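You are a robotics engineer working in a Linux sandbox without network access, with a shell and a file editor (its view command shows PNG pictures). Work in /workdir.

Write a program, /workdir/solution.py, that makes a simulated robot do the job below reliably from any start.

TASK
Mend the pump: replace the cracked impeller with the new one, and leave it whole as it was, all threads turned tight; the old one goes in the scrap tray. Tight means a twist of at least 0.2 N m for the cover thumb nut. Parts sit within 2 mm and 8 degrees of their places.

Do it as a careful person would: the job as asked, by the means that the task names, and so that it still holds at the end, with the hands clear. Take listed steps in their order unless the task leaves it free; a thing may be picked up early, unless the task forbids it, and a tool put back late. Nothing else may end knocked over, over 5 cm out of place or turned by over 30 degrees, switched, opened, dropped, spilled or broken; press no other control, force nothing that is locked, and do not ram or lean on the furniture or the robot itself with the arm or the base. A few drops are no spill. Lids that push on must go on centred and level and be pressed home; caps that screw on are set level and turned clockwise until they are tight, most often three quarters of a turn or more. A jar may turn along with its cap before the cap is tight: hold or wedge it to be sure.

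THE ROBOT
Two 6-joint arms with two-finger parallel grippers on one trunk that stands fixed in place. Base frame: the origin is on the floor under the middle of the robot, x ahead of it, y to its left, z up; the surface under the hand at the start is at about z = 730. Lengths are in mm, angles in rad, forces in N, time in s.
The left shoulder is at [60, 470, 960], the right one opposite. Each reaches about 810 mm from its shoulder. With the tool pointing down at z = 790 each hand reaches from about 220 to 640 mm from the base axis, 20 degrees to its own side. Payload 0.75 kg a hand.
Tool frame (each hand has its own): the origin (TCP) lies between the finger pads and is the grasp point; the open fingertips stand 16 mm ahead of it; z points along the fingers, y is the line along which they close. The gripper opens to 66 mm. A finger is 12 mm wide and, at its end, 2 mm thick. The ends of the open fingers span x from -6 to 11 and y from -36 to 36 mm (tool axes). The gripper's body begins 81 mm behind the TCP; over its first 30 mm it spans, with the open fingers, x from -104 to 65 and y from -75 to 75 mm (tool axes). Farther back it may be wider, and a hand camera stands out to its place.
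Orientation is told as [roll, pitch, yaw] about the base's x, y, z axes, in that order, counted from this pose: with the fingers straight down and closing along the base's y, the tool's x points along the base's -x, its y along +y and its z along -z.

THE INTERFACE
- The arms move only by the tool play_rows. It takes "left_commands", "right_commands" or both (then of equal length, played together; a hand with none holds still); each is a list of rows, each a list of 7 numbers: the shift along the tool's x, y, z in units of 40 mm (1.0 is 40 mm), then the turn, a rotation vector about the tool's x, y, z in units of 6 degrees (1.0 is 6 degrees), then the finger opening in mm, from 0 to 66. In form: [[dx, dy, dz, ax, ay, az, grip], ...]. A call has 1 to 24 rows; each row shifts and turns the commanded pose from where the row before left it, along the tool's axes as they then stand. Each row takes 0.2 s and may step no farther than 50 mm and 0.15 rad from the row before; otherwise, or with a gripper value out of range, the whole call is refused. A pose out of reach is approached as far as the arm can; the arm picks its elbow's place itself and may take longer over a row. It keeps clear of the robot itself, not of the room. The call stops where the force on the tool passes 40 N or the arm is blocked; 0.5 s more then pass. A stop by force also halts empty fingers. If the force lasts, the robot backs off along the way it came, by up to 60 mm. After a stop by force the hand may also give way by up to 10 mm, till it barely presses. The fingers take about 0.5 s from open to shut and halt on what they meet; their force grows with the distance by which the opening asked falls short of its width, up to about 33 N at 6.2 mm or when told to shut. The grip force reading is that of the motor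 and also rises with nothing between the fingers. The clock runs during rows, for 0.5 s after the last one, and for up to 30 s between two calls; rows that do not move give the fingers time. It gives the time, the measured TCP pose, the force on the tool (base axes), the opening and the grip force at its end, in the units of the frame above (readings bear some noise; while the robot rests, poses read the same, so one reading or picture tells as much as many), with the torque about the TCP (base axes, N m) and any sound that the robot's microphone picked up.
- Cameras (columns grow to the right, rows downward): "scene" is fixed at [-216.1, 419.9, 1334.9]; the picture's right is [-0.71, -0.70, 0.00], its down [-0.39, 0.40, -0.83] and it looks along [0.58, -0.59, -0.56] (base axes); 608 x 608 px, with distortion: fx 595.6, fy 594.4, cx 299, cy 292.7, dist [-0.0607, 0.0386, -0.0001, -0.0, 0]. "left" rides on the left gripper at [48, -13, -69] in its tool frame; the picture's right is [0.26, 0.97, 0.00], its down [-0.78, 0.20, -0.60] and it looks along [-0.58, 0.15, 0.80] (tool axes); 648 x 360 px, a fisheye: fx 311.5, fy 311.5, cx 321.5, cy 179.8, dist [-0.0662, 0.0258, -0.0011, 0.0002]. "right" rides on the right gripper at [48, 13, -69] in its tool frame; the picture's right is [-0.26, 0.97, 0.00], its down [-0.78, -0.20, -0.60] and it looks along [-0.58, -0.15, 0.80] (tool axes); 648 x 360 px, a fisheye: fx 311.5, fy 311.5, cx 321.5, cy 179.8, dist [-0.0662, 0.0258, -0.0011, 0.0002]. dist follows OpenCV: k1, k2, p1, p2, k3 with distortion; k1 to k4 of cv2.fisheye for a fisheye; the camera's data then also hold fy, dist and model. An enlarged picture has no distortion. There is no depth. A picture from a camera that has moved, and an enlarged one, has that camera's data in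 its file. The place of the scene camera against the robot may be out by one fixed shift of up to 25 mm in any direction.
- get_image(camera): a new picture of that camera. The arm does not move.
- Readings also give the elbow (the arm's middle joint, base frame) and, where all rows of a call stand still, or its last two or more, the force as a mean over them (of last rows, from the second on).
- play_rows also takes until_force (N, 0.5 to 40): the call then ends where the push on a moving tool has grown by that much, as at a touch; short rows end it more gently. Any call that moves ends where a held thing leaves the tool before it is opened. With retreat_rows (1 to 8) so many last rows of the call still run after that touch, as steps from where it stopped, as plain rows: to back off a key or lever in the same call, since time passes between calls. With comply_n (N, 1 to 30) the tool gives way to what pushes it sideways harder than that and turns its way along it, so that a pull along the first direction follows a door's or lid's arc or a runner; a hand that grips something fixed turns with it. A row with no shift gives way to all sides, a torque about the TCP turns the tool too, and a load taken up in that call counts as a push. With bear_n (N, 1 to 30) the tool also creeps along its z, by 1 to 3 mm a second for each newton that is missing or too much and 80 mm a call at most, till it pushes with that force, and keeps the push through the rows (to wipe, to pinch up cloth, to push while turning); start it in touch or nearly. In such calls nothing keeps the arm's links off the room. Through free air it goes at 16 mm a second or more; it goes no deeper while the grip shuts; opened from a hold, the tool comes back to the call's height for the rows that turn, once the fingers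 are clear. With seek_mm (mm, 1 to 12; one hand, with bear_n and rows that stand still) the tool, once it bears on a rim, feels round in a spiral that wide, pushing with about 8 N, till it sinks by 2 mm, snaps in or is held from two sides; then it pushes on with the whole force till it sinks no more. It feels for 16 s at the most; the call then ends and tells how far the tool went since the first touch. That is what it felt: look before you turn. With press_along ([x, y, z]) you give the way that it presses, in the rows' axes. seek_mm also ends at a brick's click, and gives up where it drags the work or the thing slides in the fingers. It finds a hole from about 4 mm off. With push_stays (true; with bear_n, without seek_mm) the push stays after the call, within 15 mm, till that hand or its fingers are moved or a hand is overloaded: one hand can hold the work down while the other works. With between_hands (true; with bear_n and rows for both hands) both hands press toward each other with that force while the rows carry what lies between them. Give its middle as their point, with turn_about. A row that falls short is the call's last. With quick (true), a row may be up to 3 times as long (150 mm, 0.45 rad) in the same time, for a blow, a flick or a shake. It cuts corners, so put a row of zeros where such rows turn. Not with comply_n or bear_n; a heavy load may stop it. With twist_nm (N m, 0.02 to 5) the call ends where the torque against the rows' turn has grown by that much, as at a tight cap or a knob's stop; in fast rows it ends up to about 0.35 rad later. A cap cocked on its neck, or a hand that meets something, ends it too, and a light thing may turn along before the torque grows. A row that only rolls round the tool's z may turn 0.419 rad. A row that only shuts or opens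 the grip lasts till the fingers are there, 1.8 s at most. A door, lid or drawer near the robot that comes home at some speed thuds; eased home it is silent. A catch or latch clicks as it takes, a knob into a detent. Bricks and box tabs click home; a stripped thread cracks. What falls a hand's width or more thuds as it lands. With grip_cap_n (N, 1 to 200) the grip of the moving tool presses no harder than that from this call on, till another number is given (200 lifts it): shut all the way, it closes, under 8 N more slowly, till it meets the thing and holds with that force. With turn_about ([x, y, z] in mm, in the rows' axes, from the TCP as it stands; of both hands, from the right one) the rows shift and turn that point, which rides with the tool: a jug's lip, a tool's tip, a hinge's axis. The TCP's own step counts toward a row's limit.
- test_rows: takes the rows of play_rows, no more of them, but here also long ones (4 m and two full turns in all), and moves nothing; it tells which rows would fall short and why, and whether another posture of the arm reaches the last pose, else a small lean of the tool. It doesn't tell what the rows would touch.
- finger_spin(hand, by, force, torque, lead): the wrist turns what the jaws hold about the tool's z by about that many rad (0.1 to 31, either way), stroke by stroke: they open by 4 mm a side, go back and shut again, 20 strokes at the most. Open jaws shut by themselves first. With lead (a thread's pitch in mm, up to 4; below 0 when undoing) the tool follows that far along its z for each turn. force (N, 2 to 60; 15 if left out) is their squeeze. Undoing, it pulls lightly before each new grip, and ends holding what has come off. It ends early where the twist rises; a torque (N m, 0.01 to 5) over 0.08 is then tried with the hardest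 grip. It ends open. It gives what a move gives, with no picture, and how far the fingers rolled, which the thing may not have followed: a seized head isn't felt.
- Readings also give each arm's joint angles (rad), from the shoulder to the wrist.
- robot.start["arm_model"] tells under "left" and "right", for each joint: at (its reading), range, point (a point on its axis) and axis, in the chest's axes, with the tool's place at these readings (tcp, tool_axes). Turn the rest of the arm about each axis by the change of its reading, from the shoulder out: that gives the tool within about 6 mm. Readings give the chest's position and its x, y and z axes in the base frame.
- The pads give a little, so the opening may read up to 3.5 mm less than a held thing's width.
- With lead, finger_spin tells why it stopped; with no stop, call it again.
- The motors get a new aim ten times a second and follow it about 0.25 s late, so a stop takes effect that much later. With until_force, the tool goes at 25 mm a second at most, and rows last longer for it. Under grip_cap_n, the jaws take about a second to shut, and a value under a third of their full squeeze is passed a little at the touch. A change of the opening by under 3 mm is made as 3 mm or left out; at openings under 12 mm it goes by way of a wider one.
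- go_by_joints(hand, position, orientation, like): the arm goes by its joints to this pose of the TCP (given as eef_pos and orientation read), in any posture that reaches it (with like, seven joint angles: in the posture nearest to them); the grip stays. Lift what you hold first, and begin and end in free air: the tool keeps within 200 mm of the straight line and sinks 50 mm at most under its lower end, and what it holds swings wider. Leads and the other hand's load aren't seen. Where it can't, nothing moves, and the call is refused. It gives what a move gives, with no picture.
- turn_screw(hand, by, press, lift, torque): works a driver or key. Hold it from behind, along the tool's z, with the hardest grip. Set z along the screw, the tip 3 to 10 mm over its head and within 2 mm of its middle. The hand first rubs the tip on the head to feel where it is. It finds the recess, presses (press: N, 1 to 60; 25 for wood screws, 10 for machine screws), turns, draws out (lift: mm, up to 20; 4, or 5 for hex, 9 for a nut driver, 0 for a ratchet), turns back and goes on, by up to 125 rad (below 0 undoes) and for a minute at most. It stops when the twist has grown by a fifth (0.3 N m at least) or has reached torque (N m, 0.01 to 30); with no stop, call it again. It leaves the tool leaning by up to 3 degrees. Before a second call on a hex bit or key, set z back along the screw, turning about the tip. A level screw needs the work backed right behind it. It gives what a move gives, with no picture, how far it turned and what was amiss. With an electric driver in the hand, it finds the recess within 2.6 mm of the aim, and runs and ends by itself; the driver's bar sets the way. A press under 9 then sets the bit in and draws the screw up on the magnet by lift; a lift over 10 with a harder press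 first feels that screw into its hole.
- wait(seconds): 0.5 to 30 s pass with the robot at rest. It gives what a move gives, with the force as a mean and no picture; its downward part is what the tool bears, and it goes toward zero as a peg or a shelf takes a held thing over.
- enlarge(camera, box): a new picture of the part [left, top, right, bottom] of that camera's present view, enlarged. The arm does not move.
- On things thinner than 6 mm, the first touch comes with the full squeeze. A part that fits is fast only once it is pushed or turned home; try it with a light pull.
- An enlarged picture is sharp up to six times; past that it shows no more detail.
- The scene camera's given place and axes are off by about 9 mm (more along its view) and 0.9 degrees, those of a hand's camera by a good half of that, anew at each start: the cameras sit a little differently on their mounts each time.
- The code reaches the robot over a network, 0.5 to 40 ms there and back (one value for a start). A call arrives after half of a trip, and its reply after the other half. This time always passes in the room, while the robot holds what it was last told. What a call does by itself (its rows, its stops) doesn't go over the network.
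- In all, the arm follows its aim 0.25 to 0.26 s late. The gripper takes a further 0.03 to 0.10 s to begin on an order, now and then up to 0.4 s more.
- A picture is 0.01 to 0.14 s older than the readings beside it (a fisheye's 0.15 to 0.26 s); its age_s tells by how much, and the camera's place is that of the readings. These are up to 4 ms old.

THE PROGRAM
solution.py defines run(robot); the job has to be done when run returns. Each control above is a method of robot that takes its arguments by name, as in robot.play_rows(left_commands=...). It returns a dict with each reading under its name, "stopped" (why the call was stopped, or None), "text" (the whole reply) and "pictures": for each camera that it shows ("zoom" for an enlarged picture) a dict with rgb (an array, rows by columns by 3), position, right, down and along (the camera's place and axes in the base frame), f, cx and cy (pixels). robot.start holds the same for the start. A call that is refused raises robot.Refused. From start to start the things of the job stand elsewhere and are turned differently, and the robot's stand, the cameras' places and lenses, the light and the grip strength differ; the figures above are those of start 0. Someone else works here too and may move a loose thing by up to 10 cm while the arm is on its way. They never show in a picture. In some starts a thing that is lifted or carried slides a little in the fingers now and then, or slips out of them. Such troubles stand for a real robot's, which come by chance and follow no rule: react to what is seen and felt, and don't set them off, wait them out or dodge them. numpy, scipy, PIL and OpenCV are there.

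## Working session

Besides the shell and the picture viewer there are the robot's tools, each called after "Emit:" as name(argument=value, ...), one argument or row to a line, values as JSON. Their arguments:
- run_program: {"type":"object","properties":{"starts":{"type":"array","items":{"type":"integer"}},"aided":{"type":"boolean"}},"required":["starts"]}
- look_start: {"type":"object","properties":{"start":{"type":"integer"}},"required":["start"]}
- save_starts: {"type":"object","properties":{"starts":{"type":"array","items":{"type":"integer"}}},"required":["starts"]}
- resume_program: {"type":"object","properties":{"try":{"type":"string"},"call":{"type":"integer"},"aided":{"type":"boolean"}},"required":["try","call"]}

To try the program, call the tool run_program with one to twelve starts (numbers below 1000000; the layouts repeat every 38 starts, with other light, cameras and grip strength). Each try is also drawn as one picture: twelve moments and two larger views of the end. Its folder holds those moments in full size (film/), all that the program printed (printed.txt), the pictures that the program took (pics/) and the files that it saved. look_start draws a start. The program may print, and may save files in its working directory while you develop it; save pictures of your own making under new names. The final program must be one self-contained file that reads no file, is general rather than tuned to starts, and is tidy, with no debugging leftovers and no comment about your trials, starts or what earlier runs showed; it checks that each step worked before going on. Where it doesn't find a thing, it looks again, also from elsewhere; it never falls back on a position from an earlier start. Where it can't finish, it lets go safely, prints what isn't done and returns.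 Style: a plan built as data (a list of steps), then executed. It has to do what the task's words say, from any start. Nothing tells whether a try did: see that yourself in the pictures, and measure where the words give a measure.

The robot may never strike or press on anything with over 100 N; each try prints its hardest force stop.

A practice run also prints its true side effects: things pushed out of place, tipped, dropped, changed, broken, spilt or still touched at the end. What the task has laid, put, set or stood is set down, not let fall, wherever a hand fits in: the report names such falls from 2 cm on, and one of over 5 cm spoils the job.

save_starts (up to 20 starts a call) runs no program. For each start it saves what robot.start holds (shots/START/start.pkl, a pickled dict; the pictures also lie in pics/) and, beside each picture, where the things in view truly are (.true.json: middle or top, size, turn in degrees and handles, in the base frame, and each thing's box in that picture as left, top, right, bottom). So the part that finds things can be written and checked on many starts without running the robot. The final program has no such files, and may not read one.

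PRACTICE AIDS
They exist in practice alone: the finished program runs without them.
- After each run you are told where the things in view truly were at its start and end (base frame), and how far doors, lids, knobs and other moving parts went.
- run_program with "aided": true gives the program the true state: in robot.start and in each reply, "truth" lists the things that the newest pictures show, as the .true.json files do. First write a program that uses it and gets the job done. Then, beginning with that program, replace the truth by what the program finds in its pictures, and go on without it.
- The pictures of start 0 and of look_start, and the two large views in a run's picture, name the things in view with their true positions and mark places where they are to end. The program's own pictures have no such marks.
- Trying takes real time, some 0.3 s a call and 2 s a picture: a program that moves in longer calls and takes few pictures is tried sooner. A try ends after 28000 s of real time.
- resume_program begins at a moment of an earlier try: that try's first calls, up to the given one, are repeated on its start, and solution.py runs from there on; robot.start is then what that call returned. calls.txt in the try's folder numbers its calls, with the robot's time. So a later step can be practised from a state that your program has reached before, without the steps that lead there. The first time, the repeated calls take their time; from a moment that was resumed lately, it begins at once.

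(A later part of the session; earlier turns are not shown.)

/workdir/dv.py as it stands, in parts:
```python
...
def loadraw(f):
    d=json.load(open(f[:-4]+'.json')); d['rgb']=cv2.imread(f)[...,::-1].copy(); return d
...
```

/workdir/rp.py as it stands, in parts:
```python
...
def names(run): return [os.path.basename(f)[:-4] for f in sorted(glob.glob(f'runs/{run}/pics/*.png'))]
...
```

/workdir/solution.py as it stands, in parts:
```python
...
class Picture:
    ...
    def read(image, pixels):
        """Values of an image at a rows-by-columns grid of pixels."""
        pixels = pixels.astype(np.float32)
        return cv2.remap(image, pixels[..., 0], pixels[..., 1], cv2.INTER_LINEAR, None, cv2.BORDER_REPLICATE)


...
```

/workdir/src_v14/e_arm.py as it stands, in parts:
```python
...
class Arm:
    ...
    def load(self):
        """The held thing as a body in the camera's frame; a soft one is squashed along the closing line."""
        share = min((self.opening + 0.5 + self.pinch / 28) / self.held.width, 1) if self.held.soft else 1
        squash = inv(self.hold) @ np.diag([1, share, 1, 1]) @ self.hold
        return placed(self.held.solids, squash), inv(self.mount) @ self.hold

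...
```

Emit:
run_program(
  starts=[416,418,421,425,432],
)

```text
start 416: the program ran to its end; ended at 766 s after 503 calls; force stops 0; side effects: none; picture: runs/056_start416/film.png
truly, at the start (base frame, mm): new impeller middle [214.0, 16.0, 752.0], turned -21.0 degrees; pump cover middle [350.0, 45.0, 821.0], turned -90.0 degrees; cover thumb nut middle [350.0, 99.0, 822.0], turned -90.0 degrees; cover thumb nut middle [350.0, -9.0, 822.0], turned -90.0 degrees; pump scrap top [352.0, 198.0, 734.0], turned 144.0 degrees; scrap tray middle [352.0, 198.0, 741.0], turned 144.0 degrees; leaflet middle [624.0, -61.0, 856.0], turned -98.0 degrees
truly, at the end (base frame, mm): pump cover middle [351.0, 46.0, 821.0], turned -90.0 degrees; cover thumb nut middle [350.0, 99.0, 822.0], turned 72.0 degrees; cover thumb nut middle [350.0, -9.0, 822.0], turned 143.0 degrees; cracked impeller middle [352.0, 197.0, 756.0], turned -65.0 degrees; pump scrap top [353.0, 197.0, 734.0], turned 144.0 degrees; black lead boot middle [425.0, -381.0, 754.0], turned 0.0 degrees; red lead boot middle [425.0, -443.0, 754.0], turned 0.0 degrees; red lead boot middle [425.0, -505.0, 754.0], turned 0.0 degrees; scrap tray middle [353.0, 197.0, 741.0], turned 144.0 degrees; black coil lead middle [540.0, -381.0, 752.0]; red spark plug lead middle [558.0, -443.0, 750.0]; red spark plug lead middle [558.0, -505.0, 750.0]
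The pump is mended.

start 418: the program ran to its end; ended at 760 s after 511 calls; force stops 0; side effects: none; picture: runs/056_start418/film.png
truly, at the start (base frame, mm): new impeller middle [271.0, -202.0, 752.0], turned 128.0 degrees; pump cover middle [350.0, 45.0, 821.0], turned -90.0 degrees; cover thumb nut middle [350.0, 99.0, 822.0], turned -90.0 degrees; cover thumb nut middle [350.0, -9.0, 822.0], turned -90.0 degrees; pump scrap top [340.0, 195.0, 734.0], turned -90.0 degrees; scrap tray middle [340.0, 195.0, 741.0], turned -90.0 degrees; leaflet middle [639.0, 18.0, 856.0], turned -82.0 degrees; black lead boot middle [425.0, -381.0, 754.0], turned 0.0 degrees; black coil lead middle [540.0, -381.0, 752.0]; red lead boot middle [425.0, -443.0, 754.0], turned 0.0 degrees
truly, at the end (base frame, mm): pump cover middle [350.0, 46.0, 821.0], turned -90.0 degrees; cover thumb nut middle [350.0, 99.0, 822.0], turned 55.0 degrees; cover thumb nut middle [350.0, -9.0, 822.0], turned 153.0 degrees; cracked impeller middle [339.0, 194.0, 756.0], turned -75.0 degrees; pump scrap top [341.0, 194.0, 734.0], turned -90.0 degrees; black lead boot middle [425.0, -381.0, 754.0], turned 0.0 degrees; red lead boot middle [425.0, -443.0, 754.0], turned 0.0 degrees; red lead boot middle [425.0, -505.0, 754.0], turned 0.0 degrees; scrap tray middle [341.0, 194.0, 741.0], turned -90.0 degrees; black coil lead middle [540.0, -381.0, 752.0]; red spark plug lead middle [558.0, -443.0, 750.0]; red spark plug lead middle [558.0, -505.0, 750.0]
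The pump is mended.

start 421: the program ran to its end; ended at 799 s after 523 calls; force stops 0; side effects: none; picture: runs/056_start421/film.png
truly, at the start (base frame, mm): new impeller middle [519.0, -143.0, 752.0], turned 23.0 degrees; pump cover middle [450.0, -5.0, 821.0], turned -90.0 degrees; cover thumb nut middle [450.0, 49.0, 822.0], turned -90.0 degrees; cover thumb nut middle [450.0, -59.0, 822.0], turned -90.0 degrees; pump scrap top [357.0, -139.0, 734.0], turned -20.0 degrees; scrap tray middle [357.0, -139.0, 741.0], turned -20.0 degrees
truly, at the end (base frame, mm): pump cover middle [451.0, -5.0, 821.0], turned 90.0 degrees; cover thumb nut middle [450.0, 49.0, 822.0], turned 132.0 degrees; cover thumb nut middle [450.0, -59.0, 822.0], turned 137.0 degrees; cracked impeller middle [362.0, -138.0, 756.0], turned -95.0 degrees; pump scrap top [359.0, -137.0, 734.0], turned -20.0 degrees; black lead boot middle [525.0, -431.0, 754.0], turned 0.0 degrees; red lead boot middle [525.0, -493.0, 754.0], turned 0.0 degrees; scrap tray middle [359.0, -137.0, 741.0], turned -20.0 degrees; red lead boot middle [525.0, -555.0, 754.0], turned 0.0 degrees
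The pump is mended.

start 425: the program ran to its end; ended at 558 s after 280 calls; force stops 0; side effects: none; picture: runs/056_start425/film.png
truly, at the start (base frame, mm): new impeller middle [315.0, -167.0, 752.0], turned -31.0 degrees; pump cover middle [450.0, -105.0, 821.0], turned -90.0 degrees; cover thumb nut middle [450.0, -51.0, 822.0], turned -90.0 degrees; cover thumb nut middle [450.0, -159.0, 822.0], turned -90.0 degrees; pump scrap top [486.0, 41.0, 734.0], turned -52.0 degrees; black lead boot middle [525.0, -531.0, 754.0], turned 0.0 degrees; red lead boot middle [525.0, -593.0, 754.0], turned 0.0 degrees; black coil lead middle [640.0, -531.0, 752.0]; scrap tray middle [486.0, 41.0, 741.0], turned -52.0 degrees; red lead boot middle [525.0, -655.0, 754.0], turned 0.0 degrees; leaflet middle [762.0, -165.0, 856.0], turned -97.0 degrees; red spark plug lead middle [658.0, -593.0, 750.0]; black lead boot middle [755.0, -531.0, 754.0], turned 180.0 degrees
truly, at the end (base frame, mm): new impeller middle [315.0, -167.0, 752.0], turned -31.0 degrees; pump cover middle [450.0, -105.0, 821.0], turned -90.0 degrees; cover thumb nut middle [415.0, -254.0, 737.0], turned 132.0 degrees; cover thumb nut middle [190.0, -28.0, 59.0], turned -146.0 degrees; pump scrap top [486.0, 41.0, 734.0], turned -52.0 degrees; black lead boot middle [525.0, -531.0, 754.0], turned 0.0 degrees; red lead boot middle [525.0, -593.0, 754.0], turned 0.0 degrees
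Trying to unscrew the right thumb nut and lay it aside: stopped in row 7 (right hand): the held thing left the tool; the commanded pose is now the measured one.
Trying to unscrew the right thumb nut and lay it aside: the right thumb nut is not where it was.
Trying to unscrew the right thumb nut and lay it aside: the right thumb nut lies where no hand can take it.
Trying to unscrew the right thumb nut and lay it aside: the right thumb nut lies where no hand can take it.
Trying to unscrew the right thumb nut and lay it aside: the right thumb nut is not where it was.
Trying to unscrew the right thumb nut and lay it aside: the right thumb nut lies where no hand can take it.
Trying to unscrew the right thumb nut and lay it aside: the right thumb nut lies where no hand can take it.
Not done: unscrew the right thumb nut and lay it aside; lay the cover aside; put the cracked impeller in the scrap tray; fit the new impeller; fit the cover; screw the left thumb nut on tight; screw the right thumb nut on tight; move the hands clear.

start 432: the program ran to its end; ended at 711 s after 468 calls; force stops 0; side effects: none; picture: runs/056_start432/film.png
truly, at the start (base frame, mm): new impeller middle [296.0, 128.0, 752.0], turned -105.0 degrees; pump cover middle [400.0, 95.0, 821.0], turned -90.0 degrees; cover thumb nut middle [400.0, 149.0, 822.0], turned -90.0 degrees; cover thumb nut middle [400.0, 41.0, 822.0], turned -90.0 degrees; pump scrap top [446.0, 231.0, 734.0], turned -177.0 degrees; scrap tray middle [446.0, 231.0, 741.0], turned -177.0 degrees; leaflet middle [693.0, 2.0, 856.0], turned -94.0 degrees; black lead boot middle [475.0, -331.0, 754.0], turned 0.0 degrees
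truly, at the end (base frame, mm): pump cover middle [400.0, 96.0, 821.0], turned -90.0 degrees; cover thumb nut middle [400.0, 149.0, 822.0], turned 138.0 degrees; cover thumb nut middle [400.0, 41.0, 822.0], turned 72.0 degrees; cracked impeller middle [444.0, 229.0, 756.0], turned -72.0 degrees; pump scrap top [449.0, 229.0, 734.0], turned -178.0 degrees; red lead boot middle [475.0, -393.0, 754.0], turned 0.0 degrees; black lead boot middle [475.0, -331.0, 754.0], turned 0.0 degrees; red lead boot middle [475.0, -455.0, 754.0], turned 0.0 degrees; scrap tray middle [449.0, 229.0, 741.0], turned -178.0 degrees; black coil lead middle [590.0, -331.0, 752.0]; red spark plug lead middle [608.0, -393.0, 750.0]; red spark plug lead middle [608.0, -455.0, 750.0]
The pump is mended.
```

View /workdir/runs/056_start421/film.png

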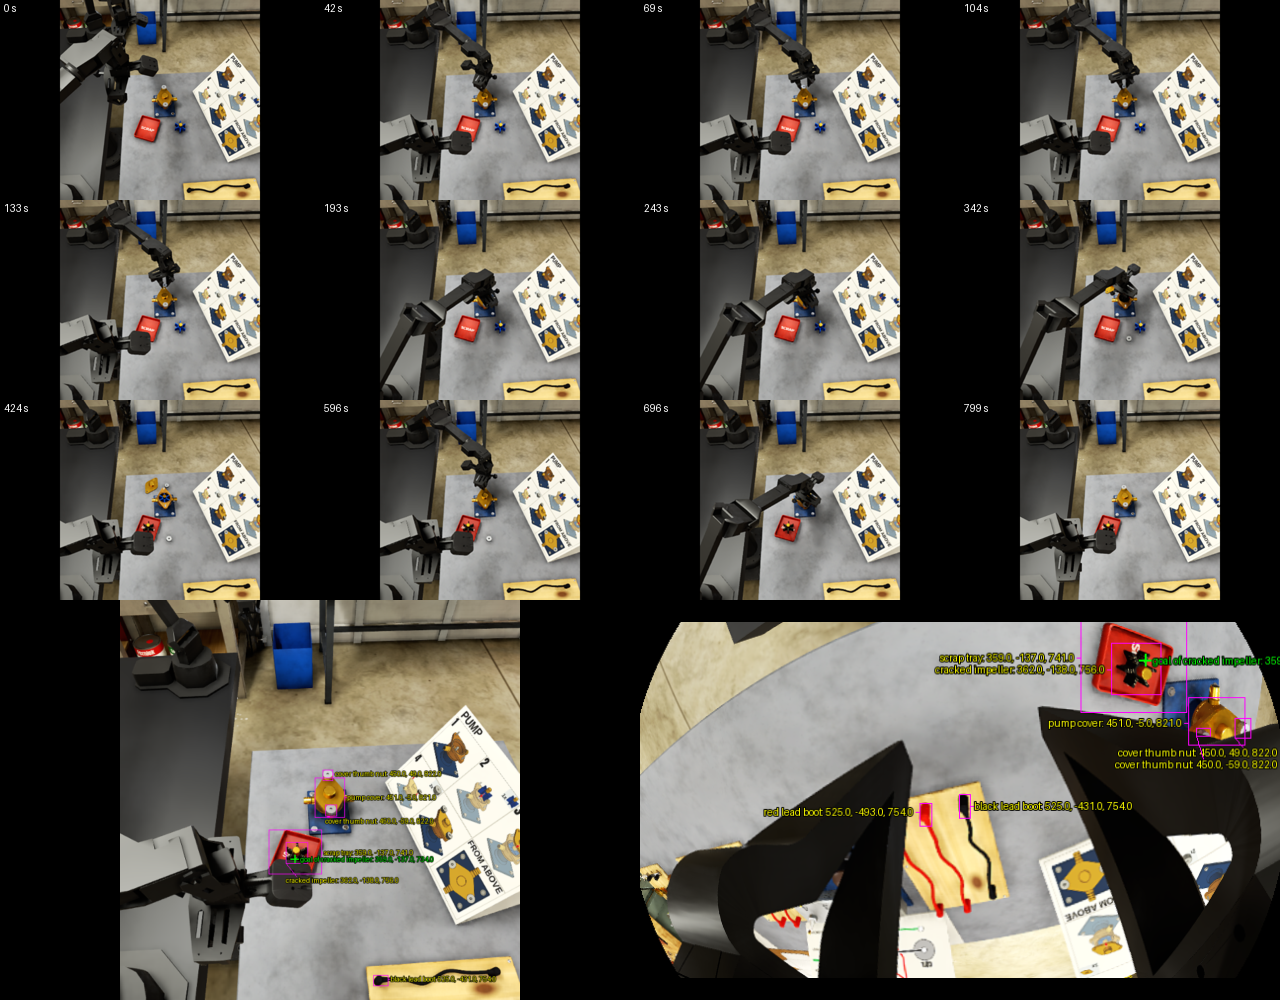

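View /workdir/runs/056_start425/film.png

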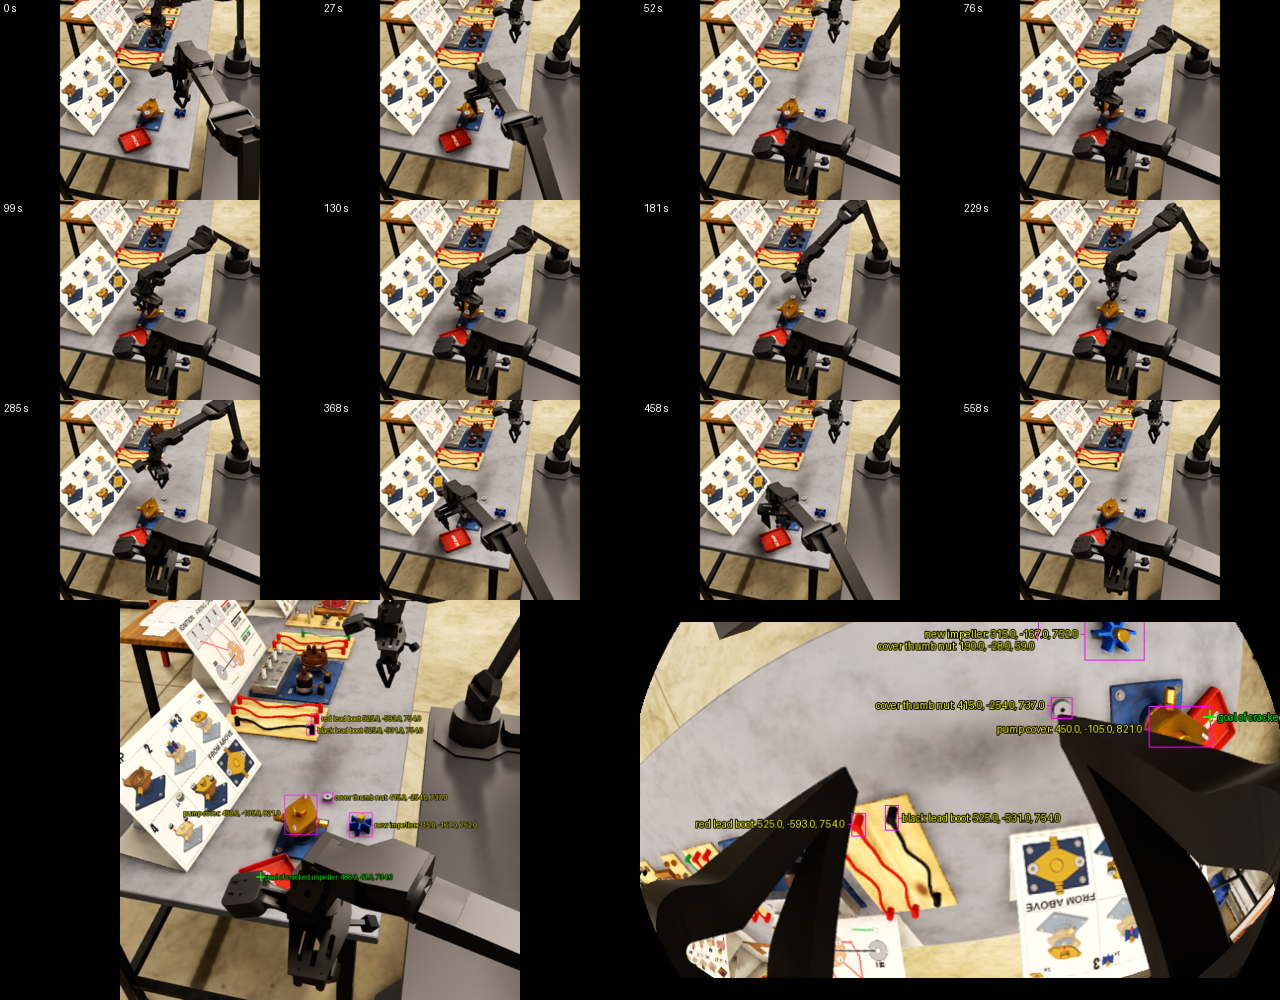

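```bash
cd /workdir; ls runs/056_start421; ls runs/056_start421/pics/*.png | xargs -n1 basename | tr '\n' ' '; echo; ls runs/056_start425/pics/*.png | xargs -n1 basename | tr '\n' ' '; sed -n 150,175p runs/056_start425/calls.txt | cut -c1-100
```

```text
calls.txt
film
film.png
pics
printed.txt
solution.py
000_left.png 000_right.png 000_scene.png 005_left.png 008_left.png 012_left.png 017_right.png 021_right.png 027_left.png 030_left.png 096_left.png 102_left.png 109_left.png 115_right.png 118_right.png 170_right.png 177_right.png 183_right.png 189_left.png 192_left.png 212_left.png 217_left.png 223_left.png 229_right.png 232_right.png 248_right.png 252_right.png 258_right.png 264_right.png 269_right.png 273_right.png 281_right.png 286_right.png 303_right.png 310_left.png 313_left.png 318_right.png 324_left.png 327_left.png 333_left.png 339_left.png 343_left.png 359_left.png 365_left.png 368_left.png 375_left.png 380_left.png 394_left.png 397_left.png 400_left.png 459_left.png 464_right.png 467_right.png 477_right.png 482_right.png 494_right.png 510_right.png 513_right.png 516_right.png 573_right.png 
000_left.png 000_right.png 000_scene.png 003_right.png 008_right.png 012_right.png 016_right.png 021_left.png 025_left.png 028_left.png 033_right.png 038_left.png 043_right.png 047_right.png 051_right.png 054_right.png 119_right.png 125_right.png 132_right.png 136_right.png 140_right.png 192_right.png 195_right.png 199_right.png 202_right.png 205_right.png 209_right.png 213_left.png 216_left.png 221_left.png 228_left.png 232_left.png 237_left.png 240_left.png 244_left.png 247_left.png 254_right.png 258_left.png 264_right.png 267_right.png 271_left.png 277_right.png 280_right.png 284_left.png 288_left.png 291_left.png 295_left.png 303_left.png 306_left.png 311_left.png 314_left.png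 319_left.png 150 269.0 s play_rows
151 270.8 s play_rows
152 272.5 s play_rows
153 275.3 s play_rows
154 277.3 s wait
155 279.3 s wait
156 280.5 s play_rows
157 285.4 s play_rows
158 286.4 s wait
159 286.5 s get_image
160 293.0 s play_rows
161 294.0 s wait
162 294.1 s get_image
163 301.9 s play_rows
164 302.9 s wait
165 302.9 s get_image
166 310.2 s play_rows
167 311.3 s wait
168 311.3 s get_image
169 316.3 s play_rows
170 317.4 s wait
171 317.4 s get_image
172 323.7 s play_rows
173 324.8 s wait
174 324.8 s get_image
175 330.1 s play_rows
```

```bash
cd /workdir && cat > t64.py <<'EOF'
from rp import *
run='056_start421'
N=[n for n in names(run) if 183<=int(n[:3])<=365]
ims=[]
for n in N:
    d=loadraw(f'runs/{run}/pics/{n}.png'); im=cv2.resize(d['rgb'][...,::-1],(324,180))
    r=np.array(d['right']); cv2.putText(im,f"{n} {np.degrees(np.arctan2(r[1],r[0])):.0f}",(4,16),0,.55,(0,255,255),2); ims.append(im)
    print(n,np.round(d['position']),round(np.degrees(np.arctan2(r[1],r[0]))))
while len(ims)%4: ims.append(ims[0]*0)
cv2.imwrite('v/cover421.png',np.vstack([np.hstack(ims[i:i+4]) for i in range(0,len(ims),4)]))
EOF
python t64.py
```

```text
183_right [ 409. -209.  844.] 103
189_left [394.  27. 940.] 59
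192_left [395.  24. 914.] 58
212_left [389.  32. 919.] 59
217_left [355. 198. 835.] 27
223_left [354. 195. 846.] 27
229_right [396. -35. 928.] 119
232_right [396. -37. 907.] 119
248_right [394. -43. 937.] 119
252_right [ 395. -255.  960.] 123
258_right [ 307. -173.  868.] 120
264_right [ 309. -172.  871.] 120
269_right [ 463. -165.  882.] 112
273_right [ 460. -169.  853.] 112
281_right [ 460. -170.  940.] 112
286_right [395. -37. 926.] 119
303_right [394. -40. 909.] 120
310_left [358. 191. 862.] 27
313_left [355. 193. 835.] 27
318_right [407. -76. 942.] 154
324_left [327. 148. 887.] -5
327_left [326. 153. 858.] -6
333_left [322. 158. 944.] -5
339_left [405. -49. 952.] -152
343_left [465. -33. 944.] -152
359_left [464. -31. 946.] -152
365_left [448. 174. 875.] 28
```

View /workdir/v/cover421.png

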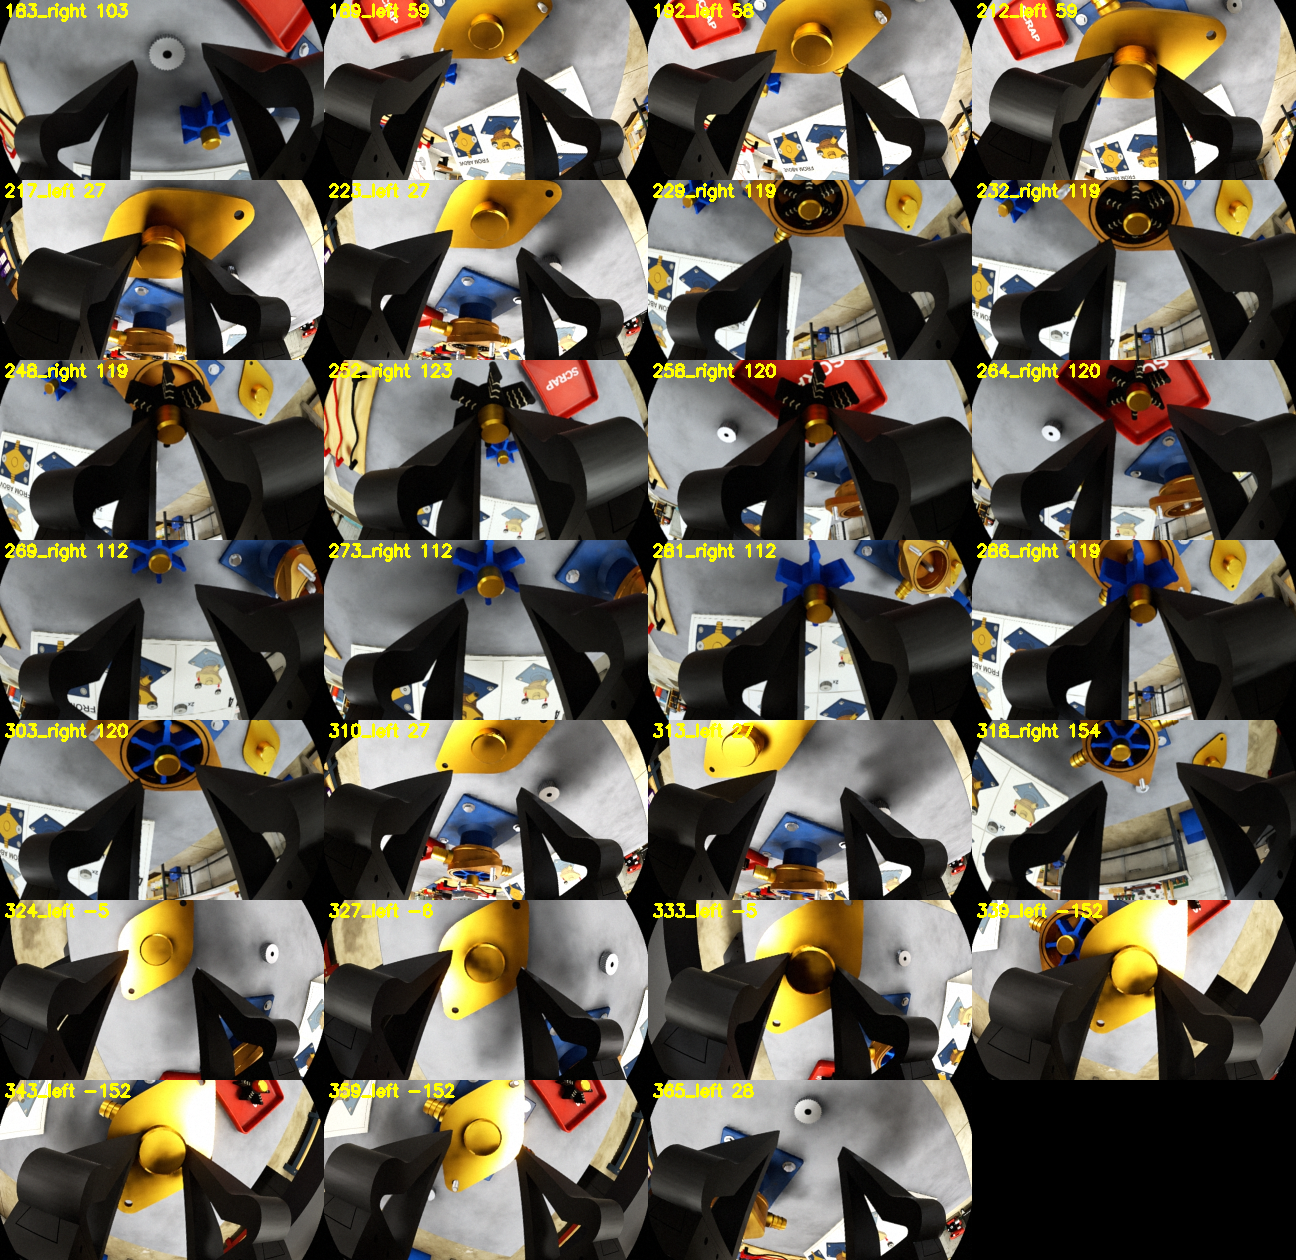

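```bash
cd /workdir && cmp solution.py final_v14.py && echo same; wc -l solution.py; python3 -c "import ast;ast.parse(open('solution.py').read());print('ok')"; grep -n "open(\|pickle\|truth\|imwrite\|\.save" solution.py | head
```

```text
same
1780 solution.py
ok
```

```bash
cd /workdir; ls -dlt --time-style=full-iso */ | head -8; for d in $(ls -d tries/* runs/* 2>/dev/null | tail -14); do stat -c '%y %n' $d; done; f=$(ls shots/*/pics/*scene*.true.json 2>/dev/null | head -1); echo $f; python3 -c "
import json,sys
d=json.load(open('$f'))
print(json.dumps(d)[:2500])"
```

```text
drwxr-xr-x   2 agent agent 4096 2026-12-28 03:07:07.468991743 +0000 v/
drwxr-xr-x 136 agent agent 4096 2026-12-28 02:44:33.868934650 +0000 runs/
drwxr-xr-x   2 agent agent 4096 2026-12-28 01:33:45.753501276 +0000 src_v14/
drwxr-xr-x   2 agent agent 4096 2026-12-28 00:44:58.442099721 +0000 src_v13/
drwxr-xr-x  42 agent agent 4096 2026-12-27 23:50:51.180495039 +0000 shots/
drwxr-xr-x   2 agent agent 4096 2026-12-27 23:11:04.138964267 +0000 src_v12/
drwxr-xr-x   2 agent agent 4096 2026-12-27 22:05:09.775580987 +0000 src_v11/
drwxr-xr-x   2 agent agent 4096 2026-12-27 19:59:19.143422158 +0000 src_v10/
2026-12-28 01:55:46.168811165 +0000 runs/054_start271
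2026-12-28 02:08:10.384842554 +0000 runs/054_start274
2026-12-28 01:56:11.384812228 +0000 runs/054_start284
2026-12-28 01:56:46.264813699 +0000 runs/054_start290
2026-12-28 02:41:58.748928107 +0000 runs/055_start400
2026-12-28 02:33:45.980907323 +0000 runs/055_start401
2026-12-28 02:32:52.460905066 +0000 runs/055_start402
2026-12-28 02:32:53.196905097 +0000 runs/055_start403
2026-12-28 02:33:26.172906488 +0000 runs/055_start404
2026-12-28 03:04:34.384985286 +0000 runs/056_start416
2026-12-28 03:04:04.184984012 +0000 runs/056_start418
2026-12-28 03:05:19.080987171 +0000 runs/056_start421
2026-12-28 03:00:13.360974276 +0000 runs/056_start425
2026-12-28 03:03:25.368982375 +0000 runs/056_start432
shots/0/pics/000_scene.true.json
{"time_s": 0.0, "things": [{"name": "new impeller", "centre": [271.0, -202.0, 752.0], "size": [58.0, 51.0, 44.0], "yaw": 128.0, "tilt": 0, "foot_top_z": [730.0, 774.0], "box": [343, 322, 375, 357]}, {"name": "pump cover", "centre": [350.0, 45.0, 821.0], "size": [130.0, 76.0, 22.0], "yaw": -90.0, "tilt": 0, "foot_top_z": [810.0, 831.0], "box": [166, 333, 243, 379]}, {"name": "cover thumb nut", "centre": [350.0, 99.0, 822.0], "size": [26.0, 26.0, 14.0], "yaw": -90.0, "tilt": 0, "foot_top_z": [815.0, 829.0], "box": [163, 357, 183, 375]}, {"name": "cover thumb nut", "centre": [350.0, -9.0, 822.0], "size": [26.0, 26.0, 14.0], "yaw": -90.0, "tilt": 0, "foot_top_z": [815.0, 829.0], "box": [225, 323, 244, 340]}, {"name": "pump scrap", "top": [340.0, 195.0, 734.0], "size": [92.0, 112.0], "yaw": -90.0}, {"name": "scrap tray", "centre": [340.0, 195.0, 741.0], "size": [100.0, 120.0, 22.0], "yaw": -90.0, "tilt": 0, "foot_top_z": [730.0, 752.0], "box": [69, 406, 182, 503]}, {"name": "leaflet", "centre": [639.0, 18.0, 856.0], "size": [420.0, 215.0, 251.0], "yaw": -82.0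, "tilt": 0, "foot_top_z": [730.0, 981.0], "box": [-22, 160, 243, 402]}, {"name": "black lead boot", "centre": [425.0, -381.0, 754.0], "size": [26.0, 16.0, 32.0], "yaw": 0.0, "tilt": 0, "foot_top_z": [738.0, 770.0], "box": [351, 254, 364, 271]}, {"name": "black coil lead", "centre": [540.0, -381.0, 752.0], "corners": [[643.0, -381.0, 762.0], [643.0, -381.0, 762.0], [437.0, -381.0, 762.0], [437.0, -381.0, 762.0]], "top_z": 763.0, "box": [279, 222, 353, 257]}]}
```

```bash
cd /workdir; grep -n "def accept" -A45 solution.py; grep -n "def sightings" -A45 solution.py
```

```text
1205:    def accept(self, arm, thing, fit):
1206-        self.put_at(thing, arm.learn(fit))
1207-        if thing.handled and self.in_seat(thing, thing.pose):
1208-            self.seat(thing, thing.pose)
1209-
1210-    def spot(self, arm, picture, thing, area=WORK_AREA, least=0.0, lead=None):
1211-        """Note where a thing is if the picture shows that for sure, or bears out a lead from one that did."""
1212-        for fit in self.sightings(arm, picture, thing, area, [[lead.place]] if lead else ()):
1213-            agree = lead and fit.support > 0.5 and np.linalg.norm((fit.place - lead.place)[:3, 3]) < 6
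1214-            if any(view.sure and view.support > least for view in (fit, lead if agree else fit)):
1215-                self.accept(arm, thing, fit)
1216-                return True
1217-        return False
1218-
1219-    def resight(self, arm, thing):
1220-        """Take a new look at a thing that is expected under the hand."""
1221-        picture = self.look(arm)
1222-        if thing.seated:
1223-            if not picture.has_pump:
1224-                self.lose(thing, "doesn't show in the pump")
1225-            return
1226-        fit = self.match(arm, picture, thing, thing.pose, spread((3, 3, 0.3), (0.2, 0.2, 5)))
1227-        if fit.support < 0.7 or not fit.sure:
1228-            nearby = around(thing.pose[:, 3], 150)
1229-            others = [other for other in self.sightings(arm, picture, thing, nearby) if other.sure]
1230-            if others and (others[0].support > fit.support + 0.1 or not fit.good):
1231-                fit = others[0]
1232-        if not (fit.good or (thing.handled and fit.support > 0.35 and fit.seen > 100)):
1233-            self.lose(thing, "is not where it was")
1234-        self.accept(arm, thing, fit)
1235-
1236-    def has_left(self, arm, picture, thing):
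1237-        """Whether what little shows of a thing says that it isn't in its place any more."""
1238-        play = spread((2, 2, 0.3), (0.2, 0.2, 2))
1239-        fit = arm.sight(picture, thing.solids, thing.pose, self.backdrop(arm, thing), play)
1240-        return fit.seen > 20 and fit.support < 0.45
1241-
1242-    def sits(self, arm, picture, part, pose):
1243-        """The fit of a part in its seat near this pose, if the picture shows it there."""
1244-        others = self.backdrop(arm, part)
1245-        fit = arm.sight(picture, part.solids, pose, others, spread((1, 1, 2), (1, 1, 3)))
1246-        if fit.good and self.in_seat(part, fit.place) and colours_agree(picture, part.solids, fit.pose, others):
1247-            return fit
1248-        return None
1249-
1250-    def fell_back(self, part):
1189:    def sightings(self, arm, picture, thing, area=WORK_AREA, leads=()):
1190-        """The fits of a thing in an area, or near poses that it has seemed to have; the best first."""
1191-        solids, others, fits = self.solids(thing), self.backdrop(arm, thing), []
1192-        twins = [other.pose for other in self.standing() if {other, thing} == set(self.nuts)]
1193-        for poses in (*leads, *self.guesses(arm, picture, thing, area)):
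1194-            starts = [slid(picture, solids, inv(arm.camera) @ pose, others, 12) for pose in poses]
1195-            best = np.argmax([score for score, _ in starts])
1196-            fit = self.match(arm, picture, thing, poses[best], spread((15, 15, 0.3), (0.2, 0.2, 15)), starts[best][1])
1197-            apart = all(np.hypot(*(fit.place - twin)[:2, 3]) > 20 for twin in twins)
1198-            if fit.good and apart and inside(fit.place[:3, 3], BENCH_TOP):
1199-                fits += [fit] if colours_agree(picture, solids, fit.pose, others) else []
1200-        atop = [fit for fit in fits if thing is self.cover and on_pump(fit.place)]
1201-        if atop:
1202-            fits = [fit for fit in fits if fit not in atop] + [self.sort_out(arm, picture, thing, atop)]
1203-        return sorted(fits, key=lambda fit: -fit.merit * (1 if tilt_of(fit.place) < 0.6 else 0.8))
1204-
1205-    def accept(self, arm, thing, fit):
1206-        self.put_at(thing, arm.learn(fit))
1207-        if thing.handled and self.in_seat(thing, thing.pose):
1208-            self.seat(thing, thing.pose)
1209-
1210-    def spot(self, arm, picture, thing, area=WORK_AREA, least=0.0, lead=None):
1211-        """Note where a thing is if the picture shows that for sure, or bears out a lead from one that did."""
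1212-        for fit in self.sightings(arm, picture, thing, area, [[lead.place]] if lead else ()):
1213-            agree = lead and fit.support > 0.5 and np.linalg.norm((fit.place - lead.place)[:3, 3]) < 6
1214-            if any(view.sure and view.support > least for view in (fit, lead if agree else fit)):
1215-                self.accept(arm, thing, fit)
1216-                return True
1217-        return False
1218-
1219-    def resight(self, arm, thing):
1220-        """Take a new look at a thing that is expected under the hand."""
1221-        picture = self.look(arm)
1222-        if thing.seated:
1223-            if not picture.has_pump:
1224-                self.lose(thing, "doesn't show in the pump")
1225-            return
1226-        fit = self.match(arm, picture, thing, thing.pose, spread((3, 3, 0.3), (0.2, 0.2, 5)))
1227-        if fit.support < 0.7 or not fit.sure:
1228-            nearby = around(thing.pose[:, 3], 150)
1229-            others = [other for other in self.sightings(arm, picture, thing, nearby) if other.sure]
1230-            if others and (others[0].support > fit.support + 0.1 or not fit.good):
1231-                fit = others[0]
1232-        if not (fit.good or (thing.handled and fit.support > 0.35 and fit.seen > 100)):
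1233-            self.lose(thing, "is not where it was")
1234-        self.accept(arm, thing, fit)
```

Emit:
run_program(
  starts=[503,505,510,520,524],
)

```text
start 503: the program ran to its end; ended at 834 s after 557 calls; force stops 0; side effects: none; picture: runs/057_start503/film.png
truly, at the start (base frame, mm): new impeller middle [405.0, -123.0, 752.0], turned -92.0 degrees; pump cover middle [450.0, -5.0, 821.0], turned -90.0 degrees; cover thumb nut middle [450.0, 49.0, 822.0], turned -90.0 degrees; cover thumb nut middle [450.0, -59.0, 822.0], turned -90.0 degrees; pump scrap top [472.0, 140.0, 734.0], turned 12.0 degrees; scrap tray middle [472.0, 140.0, 741.0], turned 12.0 degrees; black lead boot middle [525.0, -431.0, 754.0], turned 0.0 degrees
truly, at the end (base frame, mm): pump cover middle [450.0, -5.0, 821.0], turned -90.0 degrees; cover thumb nut middle [450.0, 49.0, 822.0], turned 73.0 degrees; cover thumb nut middle [450.0, -59.0, 822.0], turned 108.0 degrees; cracked impeller middle [474.0, 138.0, 756.0], turned -77.0 degrees; pump scrap top [472.0, 140.0, 734.0], turned 12.0 degrees; black lead boot middle [525.0, -431.0, 754.0], turned 0.0 degrees; red lead boot middle [525.0, -493.0, 754.0], turned 0.0 degrees; red lead boot middle [525.0, -555.0, 754.0], turned 0.0 degrees; scrap tray middle [472.0, 140.0, 741.0], turned 12.0 degrees
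Trying to fit the cover: the cover is not where it was.
The pump is mended.

start 505: the program ran to its end; ended at 826 s after 554 calls; force stops 0; side effects: none; picture: runs/057_start505/film.png
truly, at the start (base frame, mm): new impeller middle [409.0, -118.0, 752.0], turned -52.0 degrees; pump cover middle [400.0, 45.0, 821.0], turned -90.0 degrees; cover thumb nut middle [400.0, 99.0, 822.0], turned -90.0 degrees; cover thumb nut middle [400.0, -9.0, 822.0], turned -90.0 degrees; pump scrap top [289.0, -95.0, 734.0], turned -1.0 degrees; scrap tray middle [289.0, -95.0, 741.0], turned -1.0 degrees; black lead boot middle [475.0, -381.0, 754.0], turned 0.0 degrees; leaflet middle [660.0, -24.0, 856.0], turned -75.0 degrees; red lead boot middle [475.0, -443.0, 754.0], turned 0.0 degrees; black coil lead middle [590.0, -381.0, 752.0]
truly, at the end (base frame, mm): pump cover middle [401.0, 44.0, 821.0], turned -90.0 degrees; cover thumb nut middle [400.0, 99.0, 822.0], turned 114.0 degrees; cover thumb nut middle [400.0, -9.0, 822.0], turned -174.0 degrees; cracked impeller middle [290.0, -92.0, 756.0], turned -120.0 degrees; pump scrap top [289.0, -96.0, 734.0], turned 0.0 degrees; black lead boot middle [475.0, -381.0, 754.0], turned 0.0 degrees; red lead boot middle [475.0, -443.0, 754.0], turned 0.0 degrees; red lead boot middle [475.0, -505.0, 754.0], turned 0.0 degrees; scrap tray middle [289.0, -96.0, 741.0], turned 0.0 degrees; black coil lead middle [590.0, -381.0, 752.0]; red spark plug lead middle [608.0, -443.0, 750.0]
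The pump is mended.

start 510: the program ran to its end; ended at 761 s after 513 calls; force stops 0; side effects: none; picture: runs/057_start510/film.png
truly, at the start (base frame, mm): new impeller middle [423.0, -78.0, 752.0], turned -127.0 degrees; pump cover middle [450.0, 95.0, 821.0], turned -90.0 degrees; cover thumb nut middle [450.0, 149.0, 822.0], turned -90.0 degrees; cover thumb nut middle [450.0, 41.0, 822.0], turned -90.0 degrees; pump scrap top [440.0, 245.0, 734.0], turned -90.0 degrees; scrap tray middle [440.0, 245.0, 741.0], turned -90.0 degrees; leaflet middle [674.0, 80.0, 856.0], turned -92.0 degrees; black lead boot middle [525.0, -331.0, 754.0], turned 0.0 degrees
truly, at the end (base frame, mm): pump cover middle [451.0, 95.0, 821.0], turned -90.0 degrees; cover thumb nut middle [450.0, 149.0, 822.0], turned 92.0 degrees; cover thumb nut middle [450.0, 41.0, 822.0], turned 56.0 degrees; cracked impeller middle [440.0, 246.0, 756.0], turned -106.0 degrees; pump scrap top [440.0, 245.0, 734.0], turned -90.0 degrees; scrap tray middle [440.0, 245.0, 741.0], turned -90.0 degrees; red lead boot middle [525.0, -393.0, 754.0], turned 0.0 degrees; black lead boot middle [525.0, -331.0, 754.0], turned 0.0 degrees; red lead boot middle [525.0, -455.0, 754.0], turned 0.0 degrees
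The pump is mended.

start 520: the program ran to its end; ended at 751 s after 501 calls; force stops 0; side effects: none; picture: runs/057_start520/film.png
truly, at the start (base frame, mm): new impeller middle [423.0, -206.0, 752.0], turned 8.0 degrees; pump cover middle [400.0, 45.0, 821.0], turned -90.0 degrees; cover thumb nut middle [400.0, 99.0, 822.0], turned -90.0 degrees; cover thumb nut middle [400.0, -9.0, 822.0], turned -90.0 degrees; pump scrap top [390.0, 195.0, 734.0], turned -90.0 degrees; scrap tray middle [390.0, 195.0, 741.0], turned -90.0 degrees
truly, at the end (base frame, mm): pump cover middle [400.0, 44.0, 821.0], turned -90.0 degrees; cover thumb nut middle [400.0, 99.0, 822.0], turned 135.0 degrees; cover thumb nut middle [400.0, -9.0, 822.0], turned 137.0 degrees; cracked impeller middle [390.0, 193.0, 756.0], turned -105.0 degrees; pump scrap top [390.0, 195.0, 734.0], turned -90.0 degrees; black lead boot middle [475.0, -381.0, 754.0], turned 0.0 degrees; red lead boot middle [475.0, -443.0, 754.0], turned 0.0 degrees; red lead boot middle [475.0, -505.0, 754.0], turned 0.0 degrees; scrap tray middle [390.0, 195.0, 741.0], turned -90.0 degrees; black coil lead middle [590.0, -381.0, 752.0]; red spark plug lead middle [608.0, -443.0, 750.0]
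The pump is mended.

start 524: the program ran to its end; ended at 795 s after 536 calls; force stops 0; side effects: none; picture: runs/057_start524/film.png
truly, at the start (base frame, mm): new impeller middle [287.0, -163.0, 752.0], turned -113.0 degrees; pump cover middle [350.0, 45.0, 821.0], turned -90.0 degrees; cover thumb nut middle [350.0, 99.0, 822.0], turned -90.0 degrees; cover thumb nut middle [350.0, -9.0, 822.0], turned -90.0 degrees; pump scrap top [340.0, 195.0, 734.0], turned -90.0 degrees; scrap tray middle [340.0, 195.0, 741.0], turned -90.0 degrees; black lead boot middle [425.0, -381.0, 754.0], turned 0.0 degrees
truly, at the end (base frame, mm): pump cover middle [350.0, 46.0, 821.0], turned -90.0 degrees; cover thumb nut middle [350.0, 99.0, 822.0], turned 127.0 degrees; cover thumb nut middle [350.0, -9.0, 822.0], turned 126.0 degrees; cracked impeller middle [339.0, 195.0, 756.0], turned -75.0 degrees; pump scrap top [341.0, 194.0, 734.0], turned -90.0 degrees; black lead boot middle [425.0, -381.0, 754.0], turned 0.0 degrees; red lead boot middle [425.0, -443.0, 754.0], turned 0.0 degrees; red lead boot middle [425.0, -505.0, 754.0], turned 0.0 degrees; scrap tray middle [341.0, 194.0, 741.0], turned -90.0 degrees; black coil lead middle [540.0, -381.0, 752.0]; red spark plug lead middle [558.0, -443.0, 750.0]; red spark plug lead middle [558.0, -505.0, 750.0]
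Trying to unscrew the right thumb nut and lay it aside: the right thumb nut isn't between the fingers.
The pump is mended.
```

```bash
cd /workdir; stat -c '%y %n' runs/057*
```

```text
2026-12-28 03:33:57.345059645 +0000 runs/057_start503
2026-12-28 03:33:49.841059328 +0000 runs/057_start505
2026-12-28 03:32:16.729055401 +0000 runs/057_start510
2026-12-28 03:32:00.281054707 +0000 runs/057_start520
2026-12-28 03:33:33.297058630 +0000 runs/057_start524
```

```bash
cd /workdir; python3 - <<'E'
import os,glob,collections,time
g=collections.defaultdict(list)
for d in sorted(glob.glob('runs/0[45]*')):
    fs=[os.path.getmtime(f) for f in glob.glob(d+'/**/*',recursive=True) if os.path.isfile(f)]
    if fs:
        n=len(open(d+'/calls.txt').read().splitlines()) if os.path.exists(d+'/calls.txt') else 0
        g[d[5:8]].append((min(fs),max(fs),n))
for k,v in g.items():
    t0=min(a for a,b,n in v)
    print(k,len(v),time.strftime('%H:%M',time.gmtime(t0)),[(round((b-t0)/60,1),n) for a,b,n in v])
E
python3 - <<'E'
from PIL import Image
import glob
ims=[Image.open(f'/workdir/runs/057_start{s}/film.png').convert('RGB') for s in (503,505,510,520,524)]
print(ims[0].size)
print(sorted(glob.glob('/workdir/runs/057_start503/film/*')))
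E
```

```text
040 1 00:00 [(29973368.1, 147)]
041 1 00:00 [(29973387.6, 401)]
042 1 00:00 [(29973390.1, 403)]
043 8 00:00 [(29973416.8, 495), (29973419.4, 554), (29973416.6, 471), (29973421.0, 563), (29973421.1, 585), (29973429.2, 758), (29973417.3, 485), (29973415.9, 461)]
044 1 00:00 [(29973468.1, 556)]
045 1 00:00 [(29973485.2, 271)]
046 1 00:00 [(29973541.5, 1015)]
047 1 00:00 [(29973548.5, 394)]
048 10 00:00 [(29973577.7, 468), (29973580.7, 539), (29973577.0, 392), (29973578.5, 518), (29973586.6, 655), (29973578.0, 489), (29973576.3, 455), (29973578.5, 519), (29973577.1, 468), (29973578.0, 492)]
050 4 00:00 [(29973627.7, 435), (29973621.6, 279), (29973621.5, 276), (29973619.7, 235)]
051 6 00:00 [(29973669.1, 481), (29973669.2, 476), (29973669.4, 474), (29973674.4, 575), (29973667.8, 472), (29973670.9, 516)]
052 1 00:00 [(29973689.6, 201)]
053 1 00:00 [(29973693.1, 199)]
054 4 00:00 [(29973715.0, 477), (29973727.2, 802), (29973715.6, 486), (29973716.1, 490)]
055 5 00:00 [(29973761.2, 749), (29973753.0, 504), (29973752.2, 503), (29973751.9, 481), (29973752.8, 498)]
056 5 00:00 [(29973784.1, 503), (29973783.5, 511), (29973784.7, 523), (29973779.6, 280), (29973782.8, 468)]
057 5 00:00 [(29973813.2, 557), (29973813.0, 554), (29973811.5, 513), (29973811.2, 501), (29973812.7, 536)]
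(1280, 1000)
['/workdir/runs/057_start503/film/00_0s.png', '/workdir/runs/057_start503/film/01_41s.png', '/workdir/runs/057_start503/film/02_66s.png', '/workdir/runs/057_start503/film/03_103s.png', '/workdir/runs/057_start503/film/04_150s.png', '/workdir/runs/057_start503/film/05_212s.png', '/workdir/runs/057_start503/film/06_264s.png', '/workdir/runs/057_start503/film/07_363s.png', '/workdir/runs/057_start503/film/08_500s.png', '/workdir/runs/057_start503/film/09_649s.png', '/workdir/runs/057_start503/film/10_720s.png', '/workdir/runs/057_start503/film/11_834s.png']
```

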